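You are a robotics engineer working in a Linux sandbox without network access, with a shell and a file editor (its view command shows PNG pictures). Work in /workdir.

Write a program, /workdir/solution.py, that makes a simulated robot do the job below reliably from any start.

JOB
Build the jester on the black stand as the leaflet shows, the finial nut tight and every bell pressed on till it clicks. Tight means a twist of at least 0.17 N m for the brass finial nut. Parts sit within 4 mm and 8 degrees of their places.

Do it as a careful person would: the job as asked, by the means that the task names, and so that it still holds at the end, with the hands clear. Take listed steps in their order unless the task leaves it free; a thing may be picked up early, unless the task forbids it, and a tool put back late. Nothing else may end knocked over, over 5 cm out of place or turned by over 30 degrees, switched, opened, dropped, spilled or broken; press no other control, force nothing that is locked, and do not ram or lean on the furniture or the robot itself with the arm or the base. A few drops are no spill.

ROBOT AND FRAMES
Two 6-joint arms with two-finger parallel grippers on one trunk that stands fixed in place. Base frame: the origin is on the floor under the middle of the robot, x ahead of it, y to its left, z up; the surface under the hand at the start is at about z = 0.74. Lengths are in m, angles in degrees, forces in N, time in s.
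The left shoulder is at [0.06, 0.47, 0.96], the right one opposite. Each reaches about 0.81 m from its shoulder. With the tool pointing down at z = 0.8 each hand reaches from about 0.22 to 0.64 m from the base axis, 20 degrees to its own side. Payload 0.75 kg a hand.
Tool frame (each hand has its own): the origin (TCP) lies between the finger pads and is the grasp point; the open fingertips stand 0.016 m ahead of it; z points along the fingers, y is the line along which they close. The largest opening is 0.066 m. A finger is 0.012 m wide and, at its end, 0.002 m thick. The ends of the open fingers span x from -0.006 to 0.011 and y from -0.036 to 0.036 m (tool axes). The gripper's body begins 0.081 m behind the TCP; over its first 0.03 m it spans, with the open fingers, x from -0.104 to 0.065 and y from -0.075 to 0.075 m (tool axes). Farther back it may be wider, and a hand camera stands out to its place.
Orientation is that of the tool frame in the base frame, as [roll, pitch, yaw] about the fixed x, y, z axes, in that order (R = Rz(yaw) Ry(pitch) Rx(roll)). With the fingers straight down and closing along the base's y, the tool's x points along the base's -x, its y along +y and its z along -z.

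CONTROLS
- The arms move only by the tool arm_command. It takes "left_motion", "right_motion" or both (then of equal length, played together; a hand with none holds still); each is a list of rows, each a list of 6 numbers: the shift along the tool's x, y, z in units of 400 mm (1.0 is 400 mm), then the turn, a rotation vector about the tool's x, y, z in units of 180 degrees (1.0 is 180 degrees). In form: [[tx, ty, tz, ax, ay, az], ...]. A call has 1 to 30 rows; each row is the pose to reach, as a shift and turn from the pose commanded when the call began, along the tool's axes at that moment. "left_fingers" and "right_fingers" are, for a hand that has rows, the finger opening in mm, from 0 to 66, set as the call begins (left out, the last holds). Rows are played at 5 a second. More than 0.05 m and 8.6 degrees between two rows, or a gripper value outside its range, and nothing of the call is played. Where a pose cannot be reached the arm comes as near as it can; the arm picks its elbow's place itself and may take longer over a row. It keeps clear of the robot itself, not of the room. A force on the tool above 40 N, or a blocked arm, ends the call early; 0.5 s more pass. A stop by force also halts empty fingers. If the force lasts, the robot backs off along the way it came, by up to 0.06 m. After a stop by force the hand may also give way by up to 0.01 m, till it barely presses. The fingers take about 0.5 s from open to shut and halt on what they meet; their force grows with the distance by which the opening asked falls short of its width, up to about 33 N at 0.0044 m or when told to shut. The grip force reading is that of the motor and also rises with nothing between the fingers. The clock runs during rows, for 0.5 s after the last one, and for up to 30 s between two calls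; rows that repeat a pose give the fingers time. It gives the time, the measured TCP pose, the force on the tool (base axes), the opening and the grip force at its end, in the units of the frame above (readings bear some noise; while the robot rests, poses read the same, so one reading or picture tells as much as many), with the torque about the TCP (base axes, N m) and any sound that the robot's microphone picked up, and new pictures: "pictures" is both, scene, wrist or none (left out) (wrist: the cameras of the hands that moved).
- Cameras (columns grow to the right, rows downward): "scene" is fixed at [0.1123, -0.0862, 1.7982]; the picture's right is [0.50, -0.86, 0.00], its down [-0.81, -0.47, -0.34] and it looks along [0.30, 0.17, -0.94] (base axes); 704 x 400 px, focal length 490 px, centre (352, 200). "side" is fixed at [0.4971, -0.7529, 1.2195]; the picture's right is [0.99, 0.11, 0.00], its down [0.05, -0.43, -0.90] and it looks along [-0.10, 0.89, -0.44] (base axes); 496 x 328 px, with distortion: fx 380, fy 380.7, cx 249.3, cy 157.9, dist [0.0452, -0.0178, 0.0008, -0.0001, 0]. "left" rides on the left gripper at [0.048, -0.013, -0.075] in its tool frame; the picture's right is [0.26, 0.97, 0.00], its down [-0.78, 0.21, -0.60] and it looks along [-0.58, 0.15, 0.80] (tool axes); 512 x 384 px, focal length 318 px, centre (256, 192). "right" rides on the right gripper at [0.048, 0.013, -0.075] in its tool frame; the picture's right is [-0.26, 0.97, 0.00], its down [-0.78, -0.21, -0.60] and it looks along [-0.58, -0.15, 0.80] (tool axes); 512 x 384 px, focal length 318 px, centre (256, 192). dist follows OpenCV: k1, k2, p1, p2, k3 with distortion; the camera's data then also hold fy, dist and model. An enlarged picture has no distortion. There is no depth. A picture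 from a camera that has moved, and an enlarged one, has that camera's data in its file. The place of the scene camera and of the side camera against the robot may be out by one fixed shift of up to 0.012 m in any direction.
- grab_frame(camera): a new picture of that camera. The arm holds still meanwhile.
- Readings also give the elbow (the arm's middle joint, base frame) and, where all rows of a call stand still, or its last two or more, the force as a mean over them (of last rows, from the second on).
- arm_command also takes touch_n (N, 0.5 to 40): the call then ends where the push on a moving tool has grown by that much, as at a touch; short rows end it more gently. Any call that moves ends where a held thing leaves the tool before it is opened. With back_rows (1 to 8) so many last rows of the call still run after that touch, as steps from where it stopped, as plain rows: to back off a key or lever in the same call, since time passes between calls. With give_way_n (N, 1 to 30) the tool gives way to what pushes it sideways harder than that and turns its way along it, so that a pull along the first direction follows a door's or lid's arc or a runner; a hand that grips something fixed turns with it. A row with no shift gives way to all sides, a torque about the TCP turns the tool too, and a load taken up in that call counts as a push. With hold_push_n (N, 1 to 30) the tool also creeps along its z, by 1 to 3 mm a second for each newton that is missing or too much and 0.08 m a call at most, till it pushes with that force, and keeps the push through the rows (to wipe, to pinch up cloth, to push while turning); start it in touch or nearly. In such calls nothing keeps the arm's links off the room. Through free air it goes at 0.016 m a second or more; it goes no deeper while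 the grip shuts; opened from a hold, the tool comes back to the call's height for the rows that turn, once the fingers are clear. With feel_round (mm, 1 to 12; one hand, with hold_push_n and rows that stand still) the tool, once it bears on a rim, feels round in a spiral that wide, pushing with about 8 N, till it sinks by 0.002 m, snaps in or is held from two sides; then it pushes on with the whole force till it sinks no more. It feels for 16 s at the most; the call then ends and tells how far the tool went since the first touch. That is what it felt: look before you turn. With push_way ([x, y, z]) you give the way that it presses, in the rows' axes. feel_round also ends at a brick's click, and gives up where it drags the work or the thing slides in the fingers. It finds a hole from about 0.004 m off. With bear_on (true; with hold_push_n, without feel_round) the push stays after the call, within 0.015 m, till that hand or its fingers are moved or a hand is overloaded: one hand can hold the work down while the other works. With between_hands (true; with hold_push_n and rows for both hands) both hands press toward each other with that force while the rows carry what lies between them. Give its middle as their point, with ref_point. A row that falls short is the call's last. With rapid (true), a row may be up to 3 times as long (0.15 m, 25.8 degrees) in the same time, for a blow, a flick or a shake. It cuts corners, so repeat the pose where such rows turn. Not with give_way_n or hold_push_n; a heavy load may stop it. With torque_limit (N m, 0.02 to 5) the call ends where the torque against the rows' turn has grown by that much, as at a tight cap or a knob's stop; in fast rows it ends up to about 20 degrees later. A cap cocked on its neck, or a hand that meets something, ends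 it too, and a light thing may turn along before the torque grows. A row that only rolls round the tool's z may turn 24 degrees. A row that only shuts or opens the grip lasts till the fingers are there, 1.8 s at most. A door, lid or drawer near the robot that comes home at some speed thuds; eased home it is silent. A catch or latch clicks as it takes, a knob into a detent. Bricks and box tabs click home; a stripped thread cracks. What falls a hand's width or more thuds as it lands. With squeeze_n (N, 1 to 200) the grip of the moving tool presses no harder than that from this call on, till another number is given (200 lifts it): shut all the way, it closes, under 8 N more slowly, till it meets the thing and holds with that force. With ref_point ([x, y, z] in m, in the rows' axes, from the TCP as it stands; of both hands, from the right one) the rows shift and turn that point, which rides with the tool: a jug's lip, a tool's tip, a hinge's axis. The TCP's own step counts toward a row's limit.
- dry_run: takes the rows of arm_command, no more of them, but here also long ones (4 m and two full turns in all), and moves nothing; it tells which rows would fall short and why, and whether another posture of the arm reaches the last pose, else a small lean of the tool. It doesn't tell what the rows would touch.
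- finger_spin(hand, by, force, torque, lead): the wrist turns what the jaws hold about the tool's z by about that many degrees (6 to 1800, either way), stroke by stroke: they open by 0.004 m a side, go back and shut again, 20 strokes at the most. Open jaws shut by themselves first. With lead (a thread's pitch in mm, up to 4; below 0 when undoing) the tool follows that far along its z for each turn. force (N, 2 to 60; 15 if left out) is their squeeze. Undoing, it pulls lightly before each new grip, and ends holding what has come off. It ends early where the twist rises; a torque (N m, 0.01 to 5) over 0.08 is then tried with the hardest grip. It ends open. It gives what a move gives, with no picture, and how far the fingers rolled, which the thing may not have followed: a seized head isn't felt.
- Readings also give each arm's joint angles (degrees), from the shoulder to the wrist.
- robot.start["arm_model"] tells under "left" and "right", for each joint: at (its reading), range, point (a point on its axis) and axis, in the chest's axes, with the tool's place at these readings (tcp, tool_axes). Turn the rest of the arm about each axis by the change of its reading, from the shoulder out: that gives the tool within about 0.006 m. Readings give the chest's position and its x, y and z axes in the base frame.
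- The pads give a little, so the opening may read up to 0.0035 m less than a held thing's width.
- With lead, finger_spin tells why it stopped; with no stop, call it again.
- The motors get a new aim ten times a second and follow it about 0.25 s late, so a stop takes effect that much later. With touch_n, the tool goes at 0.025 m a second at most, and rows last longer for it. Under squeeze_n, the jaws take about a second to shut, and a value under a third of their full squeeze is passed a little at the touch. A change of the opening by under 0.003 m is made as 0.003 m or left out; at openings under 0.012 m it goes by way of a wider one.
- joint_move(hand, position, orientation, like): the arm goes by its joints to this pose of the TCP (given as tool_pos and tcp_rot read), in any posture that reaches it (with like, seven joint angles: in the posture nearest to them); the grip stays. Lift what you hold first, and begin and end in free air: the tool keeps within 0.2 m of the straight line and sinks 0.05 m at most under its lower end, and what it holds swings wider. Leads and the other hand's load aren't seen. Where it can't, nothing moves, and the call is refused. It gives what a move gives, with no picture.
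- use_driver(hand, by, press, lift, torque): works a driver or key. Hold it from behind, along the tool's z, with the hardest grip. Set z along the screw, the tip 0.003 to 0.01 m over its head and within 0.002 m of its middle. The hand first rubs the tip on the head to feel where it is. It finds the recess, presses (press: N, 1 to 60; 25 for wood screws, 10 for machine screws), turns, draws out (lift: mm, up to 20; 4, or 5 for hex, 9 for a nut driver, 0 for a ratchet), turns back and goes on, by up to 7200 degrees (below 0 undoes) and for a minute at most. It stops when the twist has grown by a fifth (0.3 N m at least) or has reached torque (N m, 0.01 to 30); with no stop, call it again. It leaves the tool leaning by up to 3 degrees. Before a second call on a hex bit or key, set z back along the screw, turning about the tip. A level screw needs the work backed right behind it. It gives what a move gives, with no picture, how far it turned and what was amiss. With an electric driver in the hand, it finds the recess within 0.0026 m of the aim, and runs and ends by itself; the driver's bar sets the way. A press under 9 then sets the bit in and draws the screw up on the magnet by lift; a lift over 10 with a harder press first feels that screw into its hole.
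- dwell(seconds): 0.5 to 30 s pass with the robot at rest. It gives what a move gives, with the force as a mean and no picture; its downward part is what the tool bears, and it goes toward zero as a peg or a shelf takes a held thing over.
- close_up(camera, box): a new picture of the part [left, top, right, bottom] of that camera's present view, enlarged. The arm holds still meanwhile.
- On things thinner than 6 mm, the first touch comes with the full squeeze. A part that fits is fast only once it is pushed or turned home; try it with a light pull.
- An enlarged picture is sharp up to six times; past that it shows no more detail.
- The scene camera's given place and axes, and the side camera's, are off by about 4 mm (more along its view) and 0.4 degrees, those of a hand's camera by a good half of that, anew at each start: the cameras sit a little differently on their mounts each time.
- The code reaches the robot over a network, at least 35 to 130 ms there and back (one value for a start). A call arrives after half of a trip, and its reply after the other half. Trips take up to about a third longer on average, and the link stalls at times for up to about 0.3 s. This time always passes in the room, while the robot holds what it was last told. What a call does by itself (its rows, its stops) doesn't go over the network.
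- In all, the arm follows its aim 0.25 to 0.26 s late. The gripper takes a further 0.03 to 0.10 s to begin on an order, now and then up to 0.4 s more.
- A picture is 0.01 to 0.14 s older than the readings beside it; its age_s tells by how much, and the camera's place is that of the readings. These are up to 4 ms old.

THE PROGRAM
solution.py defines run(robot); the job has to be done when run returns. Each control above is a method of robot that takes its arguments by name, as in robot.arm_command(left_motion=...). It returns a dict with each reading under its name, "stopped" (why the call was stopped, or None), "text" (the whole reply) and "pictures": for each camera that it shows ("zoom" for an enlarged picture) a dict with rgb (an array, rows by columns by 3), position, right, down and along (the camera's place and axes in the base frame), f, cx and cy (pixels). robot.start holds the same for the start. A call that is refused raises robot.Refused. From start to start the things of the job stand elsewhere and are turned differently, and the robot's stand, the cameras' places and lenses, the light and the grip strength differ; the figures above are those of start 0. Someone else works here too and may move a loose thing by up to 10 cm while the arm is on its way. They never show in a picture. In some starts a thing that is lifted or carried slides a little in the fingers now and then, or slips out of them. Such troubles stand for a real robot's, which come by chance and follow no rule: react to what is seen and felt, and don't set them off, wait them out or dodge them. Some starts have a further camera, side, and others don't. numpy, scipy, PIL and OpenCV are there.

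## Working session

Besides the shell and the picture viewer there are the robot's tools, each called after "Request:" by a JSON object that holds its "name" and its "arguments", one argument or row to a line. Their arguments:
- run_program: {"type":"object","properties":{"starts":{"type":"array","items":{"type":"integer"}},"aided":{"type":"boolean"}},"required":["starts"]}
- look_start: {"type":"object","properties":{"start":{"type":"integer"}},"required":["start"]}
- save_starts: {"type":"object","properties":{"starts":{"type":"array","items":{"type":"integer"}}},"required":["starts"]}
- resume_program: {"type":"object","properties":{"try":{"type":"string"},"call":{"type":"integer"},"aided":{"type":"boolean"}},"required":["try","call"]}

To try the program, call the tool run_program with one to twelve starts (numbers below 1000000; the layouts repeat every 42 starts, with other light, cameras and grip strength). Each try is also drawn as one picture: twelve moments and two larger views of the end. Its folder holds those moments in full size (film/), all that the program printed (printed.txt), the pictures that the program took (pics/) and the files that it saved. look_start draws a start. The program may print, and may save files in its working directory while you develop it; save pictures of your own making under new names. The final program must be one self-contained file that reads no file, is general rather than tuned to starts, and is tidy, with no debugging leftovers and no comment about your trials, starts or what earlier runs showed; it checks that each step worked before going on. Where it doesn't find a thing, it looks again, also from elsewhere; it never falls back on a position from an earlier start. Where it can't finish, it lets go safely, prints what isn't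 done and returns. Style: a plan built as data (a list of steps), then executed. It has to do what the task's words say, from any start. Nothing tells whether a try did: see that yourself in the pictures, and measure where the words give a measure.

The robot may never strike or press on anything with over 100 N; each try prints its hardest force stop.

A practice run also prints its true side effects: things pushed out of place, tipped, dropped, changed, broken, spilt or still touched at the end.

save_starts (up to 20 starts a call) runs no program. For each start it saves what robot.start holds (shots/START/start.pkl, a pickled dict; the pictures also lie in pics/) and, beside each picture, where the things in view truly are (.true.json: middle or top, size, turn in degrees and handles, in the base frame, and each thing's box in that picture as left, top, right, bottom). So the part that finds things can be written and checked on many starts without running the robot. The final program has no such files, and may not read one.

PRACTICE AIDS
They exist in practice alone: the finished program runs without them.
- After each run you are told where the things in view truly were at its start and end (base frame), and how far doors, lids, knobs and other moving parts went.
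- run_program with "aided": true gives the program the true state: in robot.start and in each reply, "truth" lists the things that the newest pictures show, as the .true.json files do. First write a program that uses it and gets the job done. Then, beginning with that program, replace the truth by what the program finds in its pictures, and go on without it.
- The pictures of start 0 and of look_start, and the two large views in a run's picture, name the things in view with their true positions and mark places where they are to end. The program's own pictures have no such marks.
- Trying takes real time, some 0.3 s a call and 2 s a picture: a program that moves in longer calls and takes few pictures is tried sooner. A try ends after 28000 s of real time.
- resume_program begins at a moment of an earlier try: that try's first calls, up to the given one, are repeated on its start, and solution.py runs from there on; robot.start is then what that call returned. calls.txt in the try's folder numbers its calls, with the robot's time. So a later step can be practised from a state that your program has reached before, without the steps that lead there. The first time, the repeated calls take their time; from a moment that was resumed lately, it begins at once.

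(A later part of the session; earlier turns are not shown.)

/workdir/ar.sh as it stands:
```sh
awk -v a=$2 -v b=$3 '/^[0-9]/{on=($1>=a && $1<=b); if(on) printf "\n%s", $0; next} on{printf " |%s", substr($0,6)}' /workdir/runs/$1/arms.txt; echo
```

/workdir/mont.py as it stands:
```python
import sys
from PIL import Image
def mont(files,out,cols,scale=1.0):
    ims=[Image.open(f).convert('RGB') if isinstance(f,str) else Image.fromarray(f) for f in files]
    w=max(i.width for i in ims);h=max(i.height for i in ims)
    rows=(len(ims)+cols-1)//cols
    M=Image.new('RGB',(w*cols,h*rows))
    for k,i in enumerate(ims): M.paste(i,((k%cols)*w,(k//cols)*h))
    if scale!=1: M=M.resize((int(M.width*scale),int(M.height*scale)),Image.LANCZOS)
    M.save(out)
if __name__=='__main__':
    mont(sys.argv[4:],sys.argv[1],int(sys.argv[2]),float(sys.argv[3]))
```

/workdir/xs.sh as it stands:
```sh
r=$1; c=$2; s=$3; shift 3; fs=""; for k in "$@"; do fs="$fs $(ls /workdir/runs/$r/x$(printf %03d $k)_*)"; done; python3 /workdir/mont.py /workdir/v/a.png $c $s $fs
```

```bash
cd /workdir && cat exp/trace.py | head -150; cat f.sh lg.sh sum.sh
```

```text
import sys
_R=[None]; _t0=time.time(); STOP=None; PROFILE=False; RESUMES={}; SHOW=True
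_print0=print
def print(*a): _print0('%4d'%_R[0].n,*a)
def _v(x): return '['+' '.join('%.1f'%v for v in x)+']'
def _name(shape): return ([k.name for k in STOCK if k.shape is shape]+['?'])[0]
_fit=fit; _refit=Bench.refit
def refit(B,t,fr,pictures,poses=None,shape=None):
    f=_refit(B,t,fr,pictures,poses,shape); who=sys._getframe(1).f_code.co_name
    if who in ('close_on','sight_host','is_seated','follow_host','take_bearings','align'):
        print('  ',who,t.kind.name,'%.2f'%f.share,_v(gap(t.pose,f.pose)/U6),'#%d'%_k[0])
        if SHOW and (who!='align' or f.share<.5*t.kind.clarity): show(who+' '+t.kind.name,pictures,[(shape or t.kind.shape,f.pose)],B.bodies(t))
    return f
Bench.refit=refit
_views=Bench.views
def views(s,*a,**k): r=list(_views(s,*a,**k)); s_last[:]=r; return r
s_last=[]; Bench.views=views
_inspect=inspect
def inspect(B,t):
    m=t.middle
    try: _inspect(B,t)
    finally:
      if s_last:
        f=_fit(*t.body,free(.1*MM,0),s_last[1],B.bodies(t),1); print('   inspect',t.kind.name,'%.2f'%f.share,_v(t.middle/MM),'moved %.1f tilt %.0f'%(norm(m-t.middle)/MM,np.arccos(min(1,t.pose[2,2]))/DEG),'#%d'%_k[0]); show('inspect',s_last[1],[t.body],B.bodies(t))
_cg=fit_grip
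def fit_grip(B,a,ps):
    g=a.grip; t=a.held
    try: return _cg(B,a,ps)
    finally:
        sh=SLIT_BELLS.get(t.kind,t.kind.shape); f=_fit(sh,a.pose@a.grip,free(.1*MM,0),ps,B.bodies(t),1); d=shift(-PINCH)@a.grip@inverse(g)@shift(PINCH)
        print('   grip%d %.2f'%(len(ps),f.share),_v(gap(np.eye(4),d)/U6),'w %.1f'%(a.width/MM),'#%d'%_k[0]); show('grip',ps,[(sh,a.pose@a.grip)],B.bodies(t))
_tb=Guide.take_bearings
def _bear(s): _tb(s); print('   bearings',_v(s.miss/MM),'slip %.0f'%(s.slip/DEG),'witness',bool(s.witness))
Guide.take_bearings=_bear
_wg=Guide.wriggle
def _wrig(s): r=_wg(s); print('    wriggle',r,_v(s.twist/DEG),_v(s.miss/MM)); return r
Guide.wriggle=_wrig
_fs=follow_stand
def follow_stand(B,ps):
    S=B.those(STAND)[0]; p=S.pose; _fs(B,ps); print('   follow_stand',_v(gap(p,S.pose)/U6),'#%d'%_k[0]); show('stand',ps,[t.body for t in B.things if t.host or t is S])
_co=close_on
def close_on(B,a,t,g,*x):
    T=t.pose@g.frame; print('  take',a.side,t.kind.name,'cost %.1f w %.0f/%.0f lean %.0f tilt %.0f'%(g.cost,g.width/MM,g.opening/MM,np.arccos(-T[2,2])/DEG,np.arcsin(abs(T[2,1]))/DEG),_v(carry(g.frame,PINCH)/MM))
    _co(B,a,t,g,*x); print('   shut w %.1f'%(a.width/MM),_v((carry(a.grip@g.frame,FINGERTIP)-FINGERTIP)/MM))
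_sink=Guide.sink
def sink(s,h,*a):
    m=s.miss; r=_sink(s,h,*a); print('   sink',_v(m/MM),'->',_v(s.miss/MM),r,'F',_v(s.arm.force),'lean %.0f'%(np.arccos(-s.arm.pose[2,2])/DEG)); return r
Guide.sink=sink
_press=Guide.press
def press(s,F): _press(s,F); print('    press',F,_v(s.miss/MM),'F',_v(s.arm.force))
Guide.press=press
def _wrap(name):
    f=globals()[name]
    def g(*a,**k): print(' ',name); return f(*a,**k)
    globals()[name]=g
for _n in ('set_down','hand_over','look_for','free_hands'): _wrap(_n)
_af=open('arms.txt','w'); _note=Arm.note
def note(s,r):
    _note(s,r)
    if _R[0] and hasattr(s,'aim'): _af.write('%d %s q %s tip %s F %s w %.1f\n'%(_R[0].n,s.side[0],'['+' '.join('%.2f'%v for v in s.q/DEG)+']',_v(carry(s.pose,FINGERTIP)/MM),_v(s.force),s.width/MM)); _af.flush()
Arm.note=note
_play=Arm.play
def play(s,*a,**k):
    _play(s,*a,**k); _af.write('      %s goal-q %s tipgoal %s\n'%(sys._getframe(1).f_code.co_name,'['+' '.join('%.2f'%v for v in (s.goal-s.q)/DEG)+']',_v(carry(s.chain.tool(s.goal),FINGERTIP)/MM)))
Arm.play=play
class Halt(Exception): pass
MAXSET=99; _fh=free_hands; _ns=[0]
def free_hands(B):
    _ns[0]+=1
    _save(B,B.robot,'setback')
    if _ns[0]>MAXSET: raise Halt
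    _fh(B)
_fo=fit_one
def fit_one(B,place,host):
    if any(t.host and t.kind is place.kind and norm(origin(t.pose-host.pose@place.seat))<.01 for t in B.things): return
    if STOP and place.kind.name.endswith(STOP): raise Halt
    print('FIT',place.kind.name,'t %.0f real %.0f'%(B.arms[0].reply['t'],time.time()-_t0)); _fo(B,place,host); B.arms[0].fingers(None,1); save(B,B.robot,place.kind.name)
_st=screw_tight
def screw_tight(B,place,host):
    if not getattr(B,'tight',0): print('SCREW t %.0f real %.0f'%(B.arms[0].reply['t'],time.time()-_t0)); _st(B,place,host); B.tight=1; B.arms[0].fingers(None,1); save(B,B.robot,'tight')
for _s in PLAN: _s.action=globals()[_s.action.__name__]
def _yaw(n): return ([t['yaw'] for t in _R[0].truth if n in t['name']]+[np.nan])[0]
_tl=Turner.look
def _look(s):
    sh=s.bench.shoot; ps=[]; s.bench.shoot=lambda *x: ps.append(sh(*x)) or ps[-1]
    try: h,t=_tl(s)
    finally: del s.bench.shoot; show('look',ps,[s.crown.body,s.nut.body],s.bench.bodies(s.crown,s.nut))
    print('   look %.0f lean %.0f h %.2f turned %.1f yaw %.1f'%(np.ptp(s.angles)/DEG,np.arcsin(s.grasp[0,2])/DEG,h/MM,t/DEG,azimuth(s.crown.pose[:3,0])/DEG),_v(origin(s.nut.pose)/MM),'TRUE nut %.1f crown %.1f stand %.1f'%(_yaw('nut'),_yaw('crown'),_yaw('stand')),'#%d'%(_k[0]-1)); return h,t
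Turner.look=_look
_tf=Turner.feel
def _feel(s,p,e): r=_tf(s,p,e); print('   feel',p,' '.join('%.0f'%(100*t) for t in r)); return r
Turner.feel=_feel
_ex=Arm.exert
def _exert(s,q,p,F):
    m=carry(s.pose,PINCH); _ex(s,q,p,F)
    if sys._getframe(1).f_code.co_name not in ('press',): print('    push',_v(F[0]),_v((carry(s.pose,PINCH)-m)/MM),'F',_v(s.force))
Arm.exert=_exert
_sv,_ms,_run,_Bench=survey,measure_stand,run,Bench
def survey(B):
    if not B.things: _sv(B); print('found',len(B.things))
def measure_stand(B):
    if not getattr(B,'measured',0): _ms(B); B.measured=1; B.arms[0].fingers(None,1); save(B,B.robot,'stand')
def resumed(robot):
    import glob
    t=robot.start['t']; n=os.getcwd().split('_start')[-1]
    dt,f=min((abs(float(open(f).read())-t),f[:-2]) for f in glob.glob(f'/workdir/runs/*_start{n}/ck_*.pkl.t'))
    print('RESUME',f,dt); assert dt<3
    globals()['RESUME']=f; return restore(robot)
_save=save
def save(B,robot,name): _save(B,robot,name); open(f'ck_{robot.n:04d}.pkl.t','w').write(str(B.arms[0].reply['t']))
def run(robot):
    robot=_R[0]=Spy(robot)
    if robot.start['t']>0:
        B=resumed(robot); Bench.__init__=lambda s,r: s.__dict__.update({'setbacks':0,'dice':np.random.default_rng(0),**B.__dict__})
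    import cProfile,pstats; pr=cProfile.Profile(time.process_time)
    if PROFILE: pr.enable()
    try: _run(robot)
    except Halt: pass
    except Exception: print(traceback.format_exc()); raise
    print('END real %.0f cpu %.0f'%(time.time()-_t0,time.process_time()))
    if PROFILE: pr.disable(); pr.dump_stats('prof')
echo "== $1"; sh lg.sh $1 $2 $3 | grep -v "CHECK\|align${4:+\\|$4}" | cut -c1-110
awk -v a=$2 -v b=$3 '$1>=a && $1<=b' /workdir/runs/$1/${4:-log}.txt | cut -c1-${5:-135}
for d in "$@"; do echo "== $d"; grep "Setb\|END\|Trace\|Error\|Not done\|tight with\|thud\|crack\|left the" $d/log.txt | cut -c1-130; done
```

```bash
cd /workdir && for s in 2 3 4 9 10 11; do echo "== $s"; grep "look \|feel\|tight with\|SCREW" runs/036_start$s/log.txt | tail -9 | cut -c1-150; done
```

```text
== 2
1354    feel 7 12 19 12 13 18 11 13 9 14 11 15 13 9 13 12
1355    look 97 lean 23 h 0.43 turned 0.1 yaw 44.9 [526.0 71.6 894.5] TRUE nut -88.0 crown -45.0 stand -46.0 #211
1378    feel 7 14 16 16 20 14 15 19 11 14 10 11 9 15 7 1
1379    look 97 lean 23 h 0.38 turned -0.1 yaw 45.0 [525.0 72.0 894.5] TRUE nut -134.0 crown -45.0 stand -45.0 #212
1404    feel 7 15 16 16 17 17 21 14 13 21 19 18 19 18 18 16
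1405    look 97 lean 23 h 0.09 turned 2.7 yaw 42.3 [524.0 71.9 894.2] TRUE nut -178.0 crown -48.0 stand -46.0 #213
1430    feel 7 31 29 32 37 26 23 21 29 33 34 35 28 18 19 20
1431    look 97 lean 23 h 0.07 turned 0.5 yaw 41.7 [523.7 72.0 894.2] TRUE nut 167.0 crown -48.0 stand -46.0 #214
1431 The nut is tight with 0.24 N m
== 3
 883    look 180 lean 0 h 2.45 turned 0.1 yaw 157.6 [411.8 72.6 896.5] TRUE nut 74.0 crown 158.0 stand -22.0 #142
 892    look 180 lean 0 h 2.02 turned -0.0 yaw 157.7 [411.9 72.5 896.1] TRUE nut -105.0 crown 158.0 stand -22.0 #143
 902    look 180 lean 0 h 1.54 turned 0.0 yaw 157.6 [412.0 72.5 895.6] TRUE nut 75.0 crown 158.0 stand -22.0 #144
 910    look 180 lean 0 h 1.06 turned 0.0 yaw 157.6 [412.0 72.4 895.1] TRUE nut -105.0 crown 158.0 stand -22.0 #145
 920    look 180 lean 0 h 0.50 turned 0.1 yaw 157.5 [411.8 72.6 894.6] TRUE nut 77.0 crown 157.0 stand -22.0 #146
 939    feel 0 1 4 3 4 4 3 0 2 2 5 3 2 1 3 2
 963    feel 7 18 21 22 22 21 28 18 25 26 12 23 19 20 26 28
 964    look 180 lean 0 h 0.40 turned 3.1 yaw 154.4 [409.8 73.4 894.5] TRUE nut 66.0 crown 154.0 stand -25.0 #147
 964 The nut is tight with 0.23 N m
== 4
1132    look 180 lean 0 h 2.29 turned -0.0 yaw 77.1 [412.9 -80.1 896.3] TRUE nut -10.0 crown 167.0 stand 168.0 #168
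1141    look 180 lean 0 h 1.58 turned -0.0 yaw 77.1 [412.8 -80.0 895.6] TRUE nut 171.0 crown 167.0 stand 168.0 #169
1150    look 180 lean 0 h 1.19 turned -0.0 yaw 77.1 [413.1 -80.2 895.2] TRUE nut -9.0 crown 167.0 stand 168.0 #170
1159    look 180 lean 0 h 0.68 turned 0.1 yaw 77.0 [413.2 -80.1 894.7] TRUE nut 172.0 crown 167.0 stand 168.0 #171
1167    look 180 lean 0 h 0.36 turned 0.1 yaw 76.8 [412.8 -79.8 894.4] TRUE nut 161.0 crown 167.0 stand 168.0 #172
1186    feel 0 3 3 3 -2 2 0 3 2 2 3 -1 2 -0 7 3
1201    feel 7 26 21 26 26 31 28
1202    look 180 lean 0 h 0.22 turned 1.5 yaw 75.3 [412.7 -80.6 894.3] TRUE nut 160.0 crown 166.0 stand 166.0 #173
1202 The nut is tight with 0.26 N m
== 9
1274    look 135 lean 15 h 0.98 turned -0.4 yaw 80.9 [482.8 70.1 895.2] TRUE nut -146.0 crown 171.0 stand 170.0 #225
1283    look 135 lean 15 h 0.67 turned 0.9 yaw 80.0 [482.0 70.0 894.9] TRUE nut 78.0 crown 170.0 stand 169.0 #226
1291    look 135 lean 15 h 0.40 turned 0.0 yaw 80.0 [481.9 70.1 894.6] TRUE nut 17.0 crown 170.0 stand 169.0 #227
1310    feel 0 6 10 7 5 5 8 7 4 2 4 6 6 6 6 4
1331    feel 7 11 9 11 8 8 10 11 8 11 11 9 6 8 9 10
1332    look 135 lean 15 h 0.18 turned 0.6 yaw 79.4 [481.6 70.1 894.4] TRUE nut -28.0 crown 169.0 stand 169.0 #228
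1353    feel 7 16 15 17 16 18 20 21 25 25 30 35 27 26 26 26
1354    look 135 lean 15 h 0.06 turned 2.0 yaw 77.4 [481.0 70.2 894.3] TRUE nut -62.0 crown 167.0 stand 169.0 #229
1354 The nut is tight with 0.24 N m
== 10
1003    look 180 lean 0 h 0.32 turned -0.0 yaw 92.7 [417.1 123.0 894.5] TRUE nut -177.0 crown -177.0 stand -86.0 #146
1022    feel 0 0 5 2 2 2 -0 -1 4 4 -0 2 -1 0 1 3
1044    feel 7 0 3 2 5 6 11 0 6 5 6 7 4 3 8 4
1045    look 180 lean 0 h -0.04 turned 0.0 yaw 92.7 [417.0 123.4 894.1] TRUE nut 138.0 crown -177.0 stand -86.0 #147
1066    feel 7 6 2 3 4 5 1 4 7 4 5 3 8 7 3 4
1067    look 180 lean 0 h -0.25 turned 0.6 yaw 92.1 [416.5 123.4 893.9] TRUE nut 93.0 crown -178.0 stand -86.0 #148
1089    feel 7 6 7 5 7 9 16 12 19 23 27 28 28
1090    look 180 lean 0 h -0.17 turned 2.0 yaw 90.0 [416.5 123.7 894.0] TRUE nut 64.0 crown -180.0 stand -87.0 #149
1090 The nut is tight with 0.26 N m
== 11
 946    look 180 lean 0 h 1.47 turned 0.0 yaw 124.9 [463.2 76.1 895.5] TRUE nut -82.0 crown -55.0 stand -55.0 #137
 957    look 180 lean 0 h 0.94 turned 0.1 yaw 124.9 [463.2 76.0 895.0] TRUE nut 98.0 crown -55.0 stand -55.0 #138
 969    look 180 lean 0 h 0.41 turned 0.6 yaw 124.3 [462.0 77.3 894.4] TRUE nut -59.0 crown -55.0 stand -55.0 #139
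 988    feel 0 2 1 1 -1 2 2 1 1 1 4 1 2 0 4 7
1013    feel 7 5 4 6 2 7 11 4 5 7 4 9 12 11 11 12
1014    look 180 lean 0 h 0.26 turned 2.9 yaw 121.3 [461.5 77.1 894.3] TRUE nut -102.0 crown -58.0 stand -56.0 #140
1030    feel 7 15 19 19 24 18 32 25 29
1031    look 180 lean 0 h 0.24 turned 3.1 yaw 118.2 [459.6 78.4 894.3] TRUE nut -119.0 crown -61.0 stand -59.0 #141
1031 The nut is tight with 0.27 N m
```

```bash
cd /workdir && sh f.sh 036_start4 1290 1330; sh ar.sh 036_start4 1310 1318; sh f.sh 036_start11 1360 1392; sed -n '/def horn_shape/,/^def /p;/def horn_line/,/^def /p' src/b_shapes.py; grep -n "TENON\|HORN_PIN" src/b_shapes.py | head
```

```text
== 036_start4
1293    inspect green horn 0.43 [526.5 -334.6 796.8] moved 0.8 tilt 2 #185
1301    follow_host crown 0.37 [-0.2 -0.1 0.4 -0.2 0.4 0.1] #186
1301    sight crown 0.67 [-0.3 -0.1 0.6 -0.2 0.4 -0.0] #187
1301   take right green horn cost 0.4 w 14/23 lean 17 tilt 10 [15.6 0.0 34.2]
1306    close_on green horn 0.43 [0.1 -0.1 -0.3 -0.1 -0.6 -0.3] #188
1314    shut w 14.0 [0.3 -0.0 0.2]
1317    grip1 0.32 [-0.6 0.4 0.5 -1.3 -1.2 0.2] w 13.6 #189
1329    grip1 0.05 [-0.0 0.0 0.0 -0.0 0.0 -0.0] w 13.6 #190
1329 Setback: the green horn is not made out in the fingers
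1329 END real 2355 cpu 176

1310 r q [11.18 23.40 103.73 15.14 36.50 -4.60] tip [521.5 -336.2 824.5] F [-4.4 -0.9 3.0] w 23.4 | settle goal-q [-0.11 0.14 0.05 -0.26 0.17 0.09] tipgoal [520.5 -337.8 822.9]
1311 r q [11.10 23.60 103.73 15.01 36.49 -4.47] tip [521.2 -337.2 822.9] F [-4.0 -0.8 2.7] w 23.4 | settle goal-q [-0.03 -0.05 0.04 -0.13 0.18 -0.04] tipgoal [520.5 -337.8 822.9]
1312 r q [11.05 23.54 103.89 14.28 37.01 -4.12] tip [518.6 -339.4 821.8] F [-6.4 -1.2 2.5] w 23.4 | settle goal-q [0.01 0.00 -0.11 0.60 -0.34 -0.39] tipgoal [520.5 -337.8 822.9]
1313 r q [11.40 26.53 103.21 15.79 34.32 -5.26] tip [524.6 -333.9 803.7] F [-7.2 -2.1 2.1] w 23.4 | glide goal-q [0.07 0.04 -0.11 -0.29 -0.00 0.29] tipgoal [525.1 -333.9 803.8]
1314 r q [11.39 26.55 103.09 15.60 34.30 -5.11] tip [525.5 -334.3 804.0] F [0.5 -0.6 0.3] w 14.0 | fingers goal-q [0.01 -0.03 0.12 0.19 0.02 -0.15] tipgoal [524.6 -333.9 803.7]
1315 r q [11.43 23.65 102.04 13.44 39.02 -2.87] tip [522.4 -336.2 828.3] F [-0.5 -0.2 -9.0] w 13.6 | glide goal-q [-0.03 -0.57 -0.05 0.88 -0.19 -0.54] tipgoal [524.6 -333.9 833.7]
1316 r q [11.44 23.69 102.02 13.36 39.04 -2.99] tip [522.4 -336.3 828.1] F [-1.0 -0.2 -4.7] w 13.6 | fingers goal-q [-0.01 -0.03 0.02 0.08 -0.02 0.12] tipgoal [522.4 -336.2 828.3]
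1318 r q [45.62 24.75 73.63 -6.47 66.29 56.11] tip [453.6 -98.7 954.4] F [-5.9 -10.9 -5.9] w 13.6 | follow goal-q [0.61 -0.35 -0.59 0.81 -0.15 0.22] tipgoal [449.8 -90.4 961.1]
== 036_start11
1364    inspect red horn 0.58 [532.5 -152.5 796.5] moved 0.1 tilt 2 #183
1364   take right red horn cost 0.3 w 14/23 lean 26 tilt 10 [15.8 0.1 33.9]
1369    close_on red horn 0.62 [0.4 0.0 -0.3 -0.2 -0.8 -0.2] #184
1377    shut w 14.6 [-0.5 0.0 -1.8]
1380    grip1 0.52 [0.2 0.5 0.7 -1.2 -1.5 1.0] w 14.1 #185
1380   set_down
def horn_line(u):
    """Middle, direction and radius (mm) of a horn, from its foot (0) to its tip (8)."""
    knots = [(0, 0, 3.45, 8.4), (0.5, 0, 11.5, 8.6), (3.8, 0, 20.7, 8.3), (9.25, 0, 29.05, 7.65), (17.25, 0, 35.5, 7.05),
             (25.4, 0, 40.5, 6.45), (33.15, 0, 45.75, 5.85), (38.15, 0, 52.55, 5), (38.85, 0, 58.5, 4.65)]
    line = CubicSpline(range(9), knots, bc_type=((1, [0, 0, 8.5, 0]), (1, [0, 0, 6.5, -0.4])))
    return line(u)[:, :3], unit(line(u, 1)[:, :3]), line(u)[:, 3]


def horn_shape(paint):
def horn_shape(paint):
    middles, ways, radii = horn_line(np.linspace(0, 8, 25))
    rings = middles[:, None] + radii[:, None, None] * (ring_of(1, 20) @ np.stack([np.cross(Y, ways), 0 * ways + Y], 1))
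    tenon = loft([(0.01, -TENON), (square(5.6), -TENON), (square(8.1), 3 - TENON), (square(8.1), 0)], WOOD, 8)
    bands = [loft([(0.01, low), (radius, low), (radius, high), (0.01, high)], YELLOW, 20, (x, 0))
             for x, radius, low, high in ((0, 8.4, 0, 3.45), (HORN_PIN[0], 5.45, 58.5, HORN_PIN[2]))]
    return Shape((rings * MM, paint), tenon, *bands, pin(*HORN_PIN), grain=1.5 * MM)


def stand_shape():
156:    tenon = loft([(0.01, -TENON), (square(5.6), -TENON), (square(8.1), 3 - TENON), (square(8.1), 0)], WOOD, 8)
158:             for x, radius, low, high in ((0, 8.4, 0, 3.45), (HORN_PIN[0], 5.45, 58.5, HORN_PIN[2]))]
159:    return Shape((rings * MM, paint), tenon, *bands, pin(*HORN_PIN), grain=1.5 * MM)
198:TENON = 18.3
201:HORN_PIN = np.array([38.85, 0, 60.2])
```

```bash
cd /workdir && sh f.sh 036_start11 1470 1540; grep -h "sink" runs/036_start{3,9,10}/log.txt | grep "\[[-0-9. ]* 2[0-9]\.[0-9]\] ->" | cut -c1-110
```

```text
== 036_start11
1474    close_on red horn 0.73 [-1.3 1.0 -0.2 -0.4 0.9 0.8] #193
1482    shut w 12.7 [-2.6 0.0 -1.5]
1485    grip1 0.62 [0.1 -0.4 0.6 -0.8 -0.3 0.9] w 12.7 #194
1496    grip1 0.61 [0.2 -0.2 -0.6 -0.4 0.2 0.5] w 12.5 #195
1498    grip2 0.60 [-0.2 -0.1 -0.3 -0.2 -0.7 0.6] w 12.5 #196
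1498    take_bearings crown 0.54 [-1.2 2.3 1.7 -0.0 0.0 0.1] #197
1498    bearings [1.4 -1.7 30.1] slip 1 witness True
1505     press 6 [-0.2 -2.2 15.5] F [2.0 -2.2 6.9]
1507     press 6 [-2.3 -6.0 12.8] F [-0.7 -0.7 8.0]
1508     press 11 [-5.4 -5.9 10.5] F [1.4 -3.1 12.4]
1512     wriggle True [0.0 3.0 0.0] [-10.9 -7.9 7.7]
1514     press 6 [-9.3 -12.1 7.2] F [0.2 -0.7 8.3]
1515     press 11 [-10.8 -12.4 6.0] F [3.7 -2.6 12.8]
1518     wriggle True [3.0 3.0 0.0] [-15.5 -11.9 2.8]
1519    sink [-0.4 0.4 21.7] -> [-15.1 -14.4 2.1] True F [-5.3 4.4 2.7] lean 16
1520    sink [-15.1 -14.4 2.1] -> [-14.9 -15.4 2.2] True F [0.2 -3.2 7.8] lean 17
1521     press 6 [-15.9 -15.8 1.3] F [-0.1 -1.0 5.7]
1522     press 12 [-24.1 -17.4 -7.1] F [-2.8 -1.3 7.6]
1524    >> 1524 heard: thud
1536    follow_host crown 0.21 [1.5 -2.1 -1.7 -0.1 0.0 0.8] #198
1536    is_seated red horn 0.05 [1.3 -5.2 0.6 -4.7 -0.7 -4.5] #199
1536 Setback: the red horn is not in its place
1536   free_hands
1540 FIT red horn t 2958 real 2827
1024    sink [0.0 0.1 22.4] -> [0.8 -0.4 0.1] True F [0.4 3.9 3.8] lean 71
1117    sink [-0.0 -0.3 21.7] -> [0.1 -0.0 0.5] True F [2.0 -1.7 3.6] lean 16
1241    sink [0.0 -0.3 22.4] -> [1.1 0.5 1.2] True F [1.2 -1.9 4.2] lean 30
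1389    sink [-0.1 -0.3 21.1] -> [-0.6 0.1 -0.8] True F [-1.4 6.0 6.7] lean 88
1443    sink [0.1 0.2 22.0] -> [0.8 -0.5 1.2] True F [1.0 -1.7 5.1] lean 33
1535    sink [-0.0 0.2 21.8] -> [0.8 0.4 -0.5] True F [3.0 -1.8 4.1] lean 34
1639    sink [-0.1 -0.2 22.7] -> [1.1 1.3 -0.0] True F [-0.3 1.3 6.0] lean 92
1731    sink [0.2 -0.2 22.1] -> [0.1 -0.3 0.2] True F [2.7 -2.3 5.0] lean 14
1181    sink [-0.5 0.4 22.4] -> [0.4 -1.5 0.2] True F [0.9 -2.9 4.9] lean 35
1279    sink [0.0 -0.0 22.8] -> [0.2 -0.8 0.3] True F [-1.3 1.6 4.1] lean 60
1385    sink [-0.2 0.1 23.3] -> [0.2 -0.4 -0.1] True F [1.9 -5.1 5.3] lean 57
1482    sink [0.1 0.3 22.0] -> [0.9 -0.2 0.7] True F [1.2 -0.4 3.4] lean 44
```

```bash
cd /workdir && sed -n 1,116p src/a_geometry.py | grep -A6 "^def \(frame\|free\|nudged\|gap\|turn\|ring_of\|lattice\)"; grep -A12 "^def free" src/e_fit.py; sed -n '/^class Fit/,/^def /p;/^def fit/,$p' src/e_fit.py | head -70
```

```text
def frame(rotvec=(0, 0, 0), origin=(0, 0, 0)):
    """4 x 4 frames from rotation vectors and origins; both may be stacks."""
    rotvec, origin = np.broadcast_arrays(np.asarray(rotvec, float), np.asarray(origin, float))
    lead = rotvec.shape[:-1]
    out = np.zeros(lead + (4, 4))
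    out[..., :3, :3] = Rotation.from_rotvec(rotvec.reshape(-1, 3).copy()).as_matrix().reshape(lead + (3, 3))
    out[..., :3, 3] = origin
--
def turn(axis, angle):
    return frame(np.multiply.outer(angle, axis))


def inverse(pose):
    return np.linalg.inv(pose)

--
def gap(start, end):
    """Shift and turn (outer axes, about the frame's own origin) that lead from start to end."""
    return np.concatenate([origin(end) - origin(start), rotvec_of(end @ inverse(start))], -1)


def nudged(pose, step):
    """The converse of gap."""
    step = np.asarray(step, float)
    out = frame(step[..., 3:]) @ pose
    out[..., :3, 3] = origin(pose) + step[..., :3]
    return out

--
def lattice(*ranges):
    return np.array(list(itertools.product(*ranges)), float)


def tool_axes(heading, tilt, roll=0.):
    """Fingers down, leaning by tilt toward the heading, then rolled about themselves."""
    return turn(Z, heading) @ turn(Y, np.pi - np.asarray(tilt)) @ turn(Z, roll)
def free(metres, degrees, pose=np.eye(4), about=(0, 0, 0)):
    """Likely steps: along and about a frame's axes, the turns centred this far from the fitted origin."""
    ways = pose[:3, :3].T
    steps = np.block([[ways, np.zeros((3, 3))], [np.cross(about, ways), ways]])
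    sizes = np.r_[np.broadcast_to(metres, 3), np.broadcast_to(degrees, 3) * DEG]
    return (steps * sizes[:, None])[sizes > 0]
class Fit:
    pose: np.ndarray
    covariance: np.ndarray
    share: float
    length: float

    @property
    def merit(self):
        return self.share * self.length


def fit(shape, pose, freedom, pictures, others=(), rounds=3):
def fit(shape, pose, freedom, pictures, others=(), rounds=3):
    """The pose that best suits the pictures' edges; freedom's rows are the likely steps away from the given one."""
    size = len(freedom)
    state, slips = np.zeros(size), np.zeros((len(pictures), 2))
    span = np.sqrt(((freedom[:, None, :3] + np.cross(freedom[:, None, 3:], swing(pose, shape.skin[::20]))) ** 2)
                   .sum(0).max(1).mean())
    reach = np.clip(2.5 * span, 1.5 * MM, 14 * MM)
    for stage in range(rounds):
        views = [Edges(picture, shape, pose, list(others), reach) for picture in pictures]
        slopes = []
        for k, (view, picture) in enumerate(zip(views, pictures)):
            slopes.append(np.zeros((len(view.uv), size + slips.size)))
            slopes[k][:, :size] = view.slopes @ freedom.T
            slopes[k][:, size + 2 * k:size + 2 * k + 2] = view.across * picture.slack
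        step = np.r_[np.zeros(size), slips.ravel()]
        if stage == 0 and span > MM:
            draws = np.random.default_rng(0).normal(size=(min(800, 10 * 3 ** size), size))
            for scale in (1.1, 0.45, 0.2):
                trials = step[:size] + np.r_[[0 * state], draws] * scale
                marks = sum(v.support(trials @ s[:, :size].T, span * scale / 4) for v, s in zip(views, slopes))
                step[:size] = trials[np.argmax((marks + 1e-9) * np.exp(-0.01 * (trials ** 2).sum(1)))]
        for blur in np.geomspace(reach / 5, max(reach / 14, 0.2 * MM), 6):
            normal, pull = np.eye(len(step)), -step - np.r_[state, 0 * slips.ravel()]
            length = 0.
            for view, slope in zip(views, slopes):
                borne, misses = view.pulls(slope @ step, blur)
                length += borne @ view.lengths
                weights = borne * view.lengths / (2 * MM) / (blur ** 2 + (0.6 * view.step) ** 2)
                normal, pull = normal + slope.T @ (slope * weights[:, None]), pull + slope.T @ (weights * misses)
            step += np.linalg.solve(normal, pull)
        pose, state, slips = nudged(pose, step[:size] @ freedom), state + step[:size], step[size:]
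        reach = max(reach / 3, 1.2 * MM)
    covariance = freedom.T @ np.linalg.inv(normal)[:size, :size] @ freedom
    return Fit(pose, covariance, length / (sum(view.lengths.sum() for view in views) + 5 * MM), length)


def free(metres, degrees, pose=np.eye(4), about=(0, 0, 0)):
    """Likely steps: along and about a frame's axes, the turns centred this far from the fitted origin."""
    ways = pose[:3, :3].T
    steps = np.block([[ways, np.zeros((3, 3))], [np.cross(about, ways), ways]])
    sizes = np.r_[np.broadcast_to(metres, 3), np.broadcast_to(degrees, 3) * DEG]
    return (steps * sizes[:, None])[sizes > 0]
```

```bash
cd /workdir && sh f.sh 036_start11 1436 1470; sh xs.sh 036_start11 1 1.0 196 197; grep -h "take_bearings crown" runs/036_start{2,3,4,9,10,11}/log.txt | cut -c1-90
```

```text
== 036_start11
1438    inspect red horn 0.61 [352.4 -159.8 757.4] moved 1.9 tilt 59 #187
1448    follow_host crown 0.33 [1.0 -0.4 -0.8 -0.5 -0.0 0.7] #188
1448    sight crown 0.61 [1.0 -0.6 -1.0 -0.5 -0.0 0.7] #189
1448   take right red horn cost 0.2 w 17/25 lean 15 tilt 11 [2.9 0.2 16.1]
1455    close_on red horn 0.71 [-0.4 -0.2 0.2 -0.1 -0.3 -0.2] #190
1463    shut w 16.5 [-0.6 0.0 1.4]
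1466    grip1 0.70 [0.8 0.4 -0.1 -0.6 0.1 0.5] w 16.5 #191
1466   hand_over
1469    grip1 0.63 [0.4 0.1 -0.5 -0.2 0.3 0.1] w 16.5 #192
1469   take left red horn cost 0.5 w 13/22 lean 16 tilt 3 [21.8 0.0 38.2]
1076    take_bearings crown 0.51 [0.3 0.1 -0.2 0.0 0.0 0.1] #184
1510    take_bearings crown 0.64 [-1.5 -0.4 0.6 0.0 0.0 0.6] #226
 776    take_bearings crown 0.63 [0.1 0.3 0.4 -0.0 0.0 0.1] #129
1018    take_bearings crown 0.62 [-0.3 -0.4 -0.1 0.0 -0.0 -0.2] #156
1111    take_bearings crown 0.62 [-0.6 0.6 0.5 -0.0 0.0 -0.2] #169
1235    take_bearings crown 0.62 [-0.7 0.4 0.2 0.0 -0.0 0.0] #185
1382    take_bearings crown 0.56 [-0.5 -0.9 0.0 0.0 0.0 0.1] #204
1008    take_bearings crown 0.57 [0.5 -0.1 -0.2 -0.0 0.0 0.0] #154
1258    take_bearings crown 0.47 [-2.0 -1.6 -0.2 0.0 -0.0 0.1] #182
1109    take_bearings crown 0.58 [-0.1 0.0 -0.0 0.0 0.0 -0.0] #206
1436    take_bearings crown 0.53 [-1.6 2.5 0.1 -0.0 -0.0 -0.0] #241
1530    take_bearings crown 0.62 [-1.6 1.9 1.0 0.0 -0.0 -0.3] #254
1632    take_bearings crown 0.44 [-0.2 -0.2 0.1 -0.0 -0.0 -0.3] #267
1726    take_bearings crown 0.38 [-1.2 0.3 2.5 -0.0 0.0 -0.2] #280
 859    take_bearings crown 0.57 [-0.1 -0.0 0.1 0.0 -0.0 0.1] #129
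1172    take_bearings crown 0.52 [0.1 1.5 -0.5 -0.0 -0.0 0.4] #161
1275    take_bearings crown 0.60 [0.3 1.0 0.5 0.0 -0.0 0.0] #174
1379    take_bearings crown 0.60 [-0.0 0.2 0.1 -0.0 0.0 0.0] #187
1475    take_bearings crown 0.40 [0.4 0.6 0.1 -0.0 0.0 -0.6] #200
 798    take_bearings crown 0.54 [0.3 0.0 0.2 0.0 0.0 -0.0] #122
1114    take_bearings crown 0.00 [0.0 0.0 0.0 -0.0 -0.0 -0.0] #152
1128    take_bearings crown 0.00 [0.0 0.0 0.0 -0.0 -0.0 -0.0] #154
1140    take_bearings crown 0.00 [0.0 0.0 0.0 -0.0 -0.0 -0.0] #156
1153    take_bearings crown 0.00 [0.0 0.0 0.0 -0.0 -0.0 -0.0] #158
1167    take_bearings crown 0.68 [-0.9 0.2 0.7 -0.0 -0.0 0.1] #161
1325    take_bearings crown 0.53 [-0.5 0.1 0.2 -0.0 -0.0 -0.7] #180
1498    take_bearings crown 0.54 [-1.2 2.3 1.7 -0.0 0.0 0.1] #197
1622    take_bearings crown 0.50 [1.4 1.1 -0.7 -0.0 -0.0 0.1] #210
1717    take_bearings crown 0.26 [-0.1 0.5 -0.2 0.0 0.0 -0.3] #223
```

View /workdir/v/a.png

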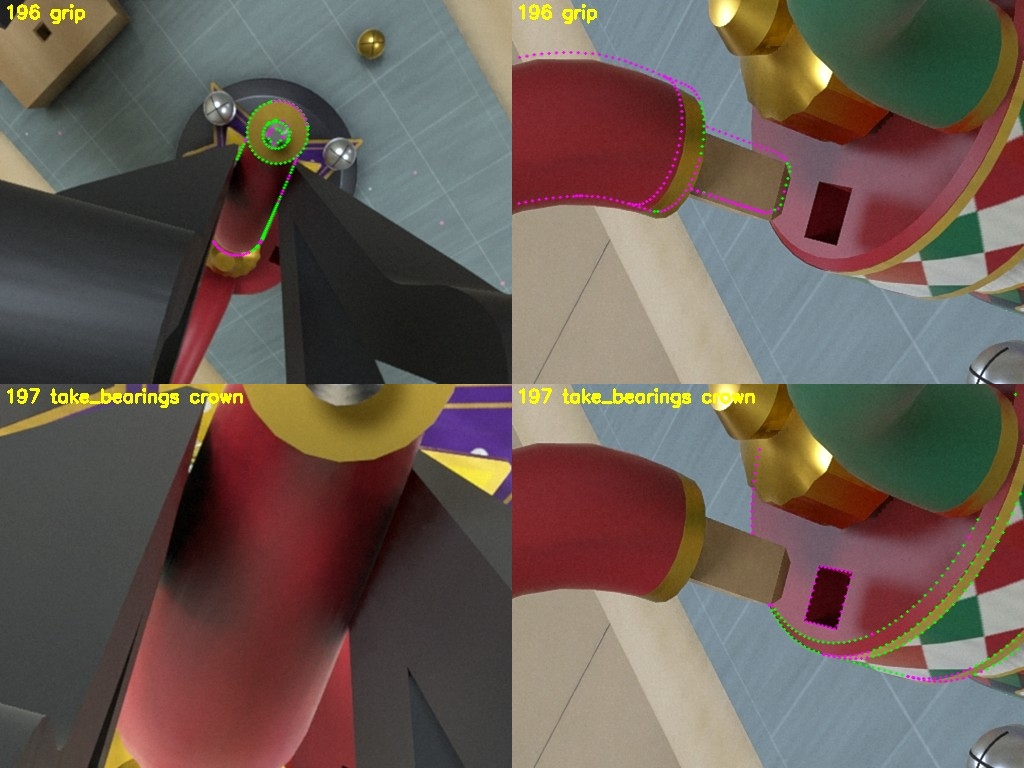

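```bash
cd /workdir && grep -h "align.*horn\|grip2" runs/036_start11/log.txt | awk '$1>1100 && $1<1800' | cut -c1-100; grep -h "align.*horn" runs/036_start{3,9,10}/log.txt | cut -c1-70
```

```text
1114    align green horn 0.18 [0.1 -0.4 -0.7 0.0 0.0 0.0] #152
1128    align green horn 0.15 [0.2 -0.8 -1.2 0.0 0.0 -0.0] #154
1140    align green horn 0.26 [1.4 -1.4 -0.7 -0.0 0.0 -0.0] #156
1153    align green horn 0.22 [0.7 -1.0 -1.0 -0.0 -0.0 -0.0] #158
1167    align green horn 0.29 [0.7 -0.9 -0.8 -0.0 -0.0 -0.0] #160
1167    grip2 0.36 [0.8 -0.0 -0.4 -1.7 -1.8 0.1] w 12.7 #160
1167    align green horn 0.44 [-0.5 0.6 0.6 0.0 -0.0 -0.0] #161
1325    align red horn 0.50 [0.4 0.1 -0.1 0.0 0.0 -0.0] #179
1325    grip2 0.55 [-0.1 0.0 0.1 -0.1 0.3 -0.1] w 12.9 #179
1325    align red horn 0.54 [0.1 0.0 -0.0 0.0 0.0 0.0] #180
1498    align red horn 0.56 [1.3 -0.5 -1.5 -0.0 0.0 0.0] #196
1498    grip2 0.60 [-0.2 -0.1 -0.3 -0.2 -0.7 0.6] w 12.5 #196
1498    align red horn 0.59 [-0.5 -0.8 -0.2 0.0 0.0 -0.0] #197
1622    align red horn 0.39 [-0.6 0.7 0.0 0.0 0.0 0.0] #209
1622    grip2 0.53 [-0.1 0.0 0.4 -2.4 0.6 -0.6] w 13.5 #209
1622    align red horn 0.54 [0.0 -0.0 0.0 0.0 0.0 -0.0] #210
1717    align green horn 0.32 [-0.1 0.4 0.2 0.0 0.0 0.0] #222
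1717    grip2 0.41 [0.1 -0.0 -0.0 1.3 0.8 -1.1] w 13.1 #222
1717    align green horn 0.38 [0.1 -0.2 -0.1 -0.0 -0.0 -0.0] #223
1792    grip2 0.55 [-0.1 -0.0 0.2 0.3 -0.1 -0.3] w 15.4 #232
1018    align red horn 0.38 [0.2 -0.0 0.6 -0.0 0.0 0.0] #155
1018    align red horn 0.48 [0.2 0.1 0.1 0.0 0.0 -0.0] #156
1111    align green horn 0.57 [0.2 -1.0 -0.5 -0.0 -0.0 0.0] #168
1111    align green horn 0.58 [-0.1 0.3 0.1 0.0 -0.0 -0.0] #169
1235    align green horn 0.42 [-0.2 -0.5 -0.2 0.0 -0.0 0.0] #184
1235    align green horn 0.45 [0.0 0.1 0.0 0.0 0.0 -0.0] #185
1382    align red horn 0.39 [0.7 -0.5 0.0 0.0 0.0 -0.0] #203
1382    align red horn 0.50 [0.2 0.2 0.4 -0.0 0.0 0.0] #204
1436    align red horn 0.33 [2.1 -1.4 -0.4 -0.0 0.0 0.0] #240
1436    align red horn 0.57 [0.0 0.1 0.4 -0.0 -0.0 -0.0] #241
1530    align green horn 0.34 [1.5 -3.2 -2.1 0.0 0.0 0.0] #253
1530    align green horn 0.51 [-0.4 1.1 1.0 0.0 -0.0 0.0] #254
1632    align green horn 0.36 [-0.2 0.3 -0.0 -0.0 -0.0 0.0] #266
1632    align green horn 0.40 [0.1 -0.1 0.0 -0.0 0.0 -0.0] #267
1726    align red horn 0.56 [1.0 -1.1 -1.5 0.0 -0.0 0.0] #279
1726    align red horn 0.57 [-0.1 -0.0 -0.2 0.0 -0.0 0.0] #280
1172    align green horn 0.44 [0.1 0.1 0.2 -0.0 0.0 -0.0] #160
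1172    align green horn 0.48 [0.5 -0.3 0.0 -0.0 0.0 -0.0] #161
1275    align red horn 0.54 [-0.0 -0.4 -0.5 0.0 -0.0 0.0] #173
1275    align red horn 0.56 [-0.1 -0.1 0.0 0.0 0.0 0.0] #174
1379    align red horn 0.51 [0.6 -0.0 0.1 -0.0 -0.0 0.0] #186
1379    align red horn 0.51 [-0.0 0.1 0.2 0.0 -0.0 -0.0] #187
1475    align green horn 0.30 [-0.2 0.0 -0.2 -0.0 -0.0 0.0] #199
1475    align green horn 0.33 [-0.1 0.0 -0.1 -0.0 0.0 0.0] #200
```

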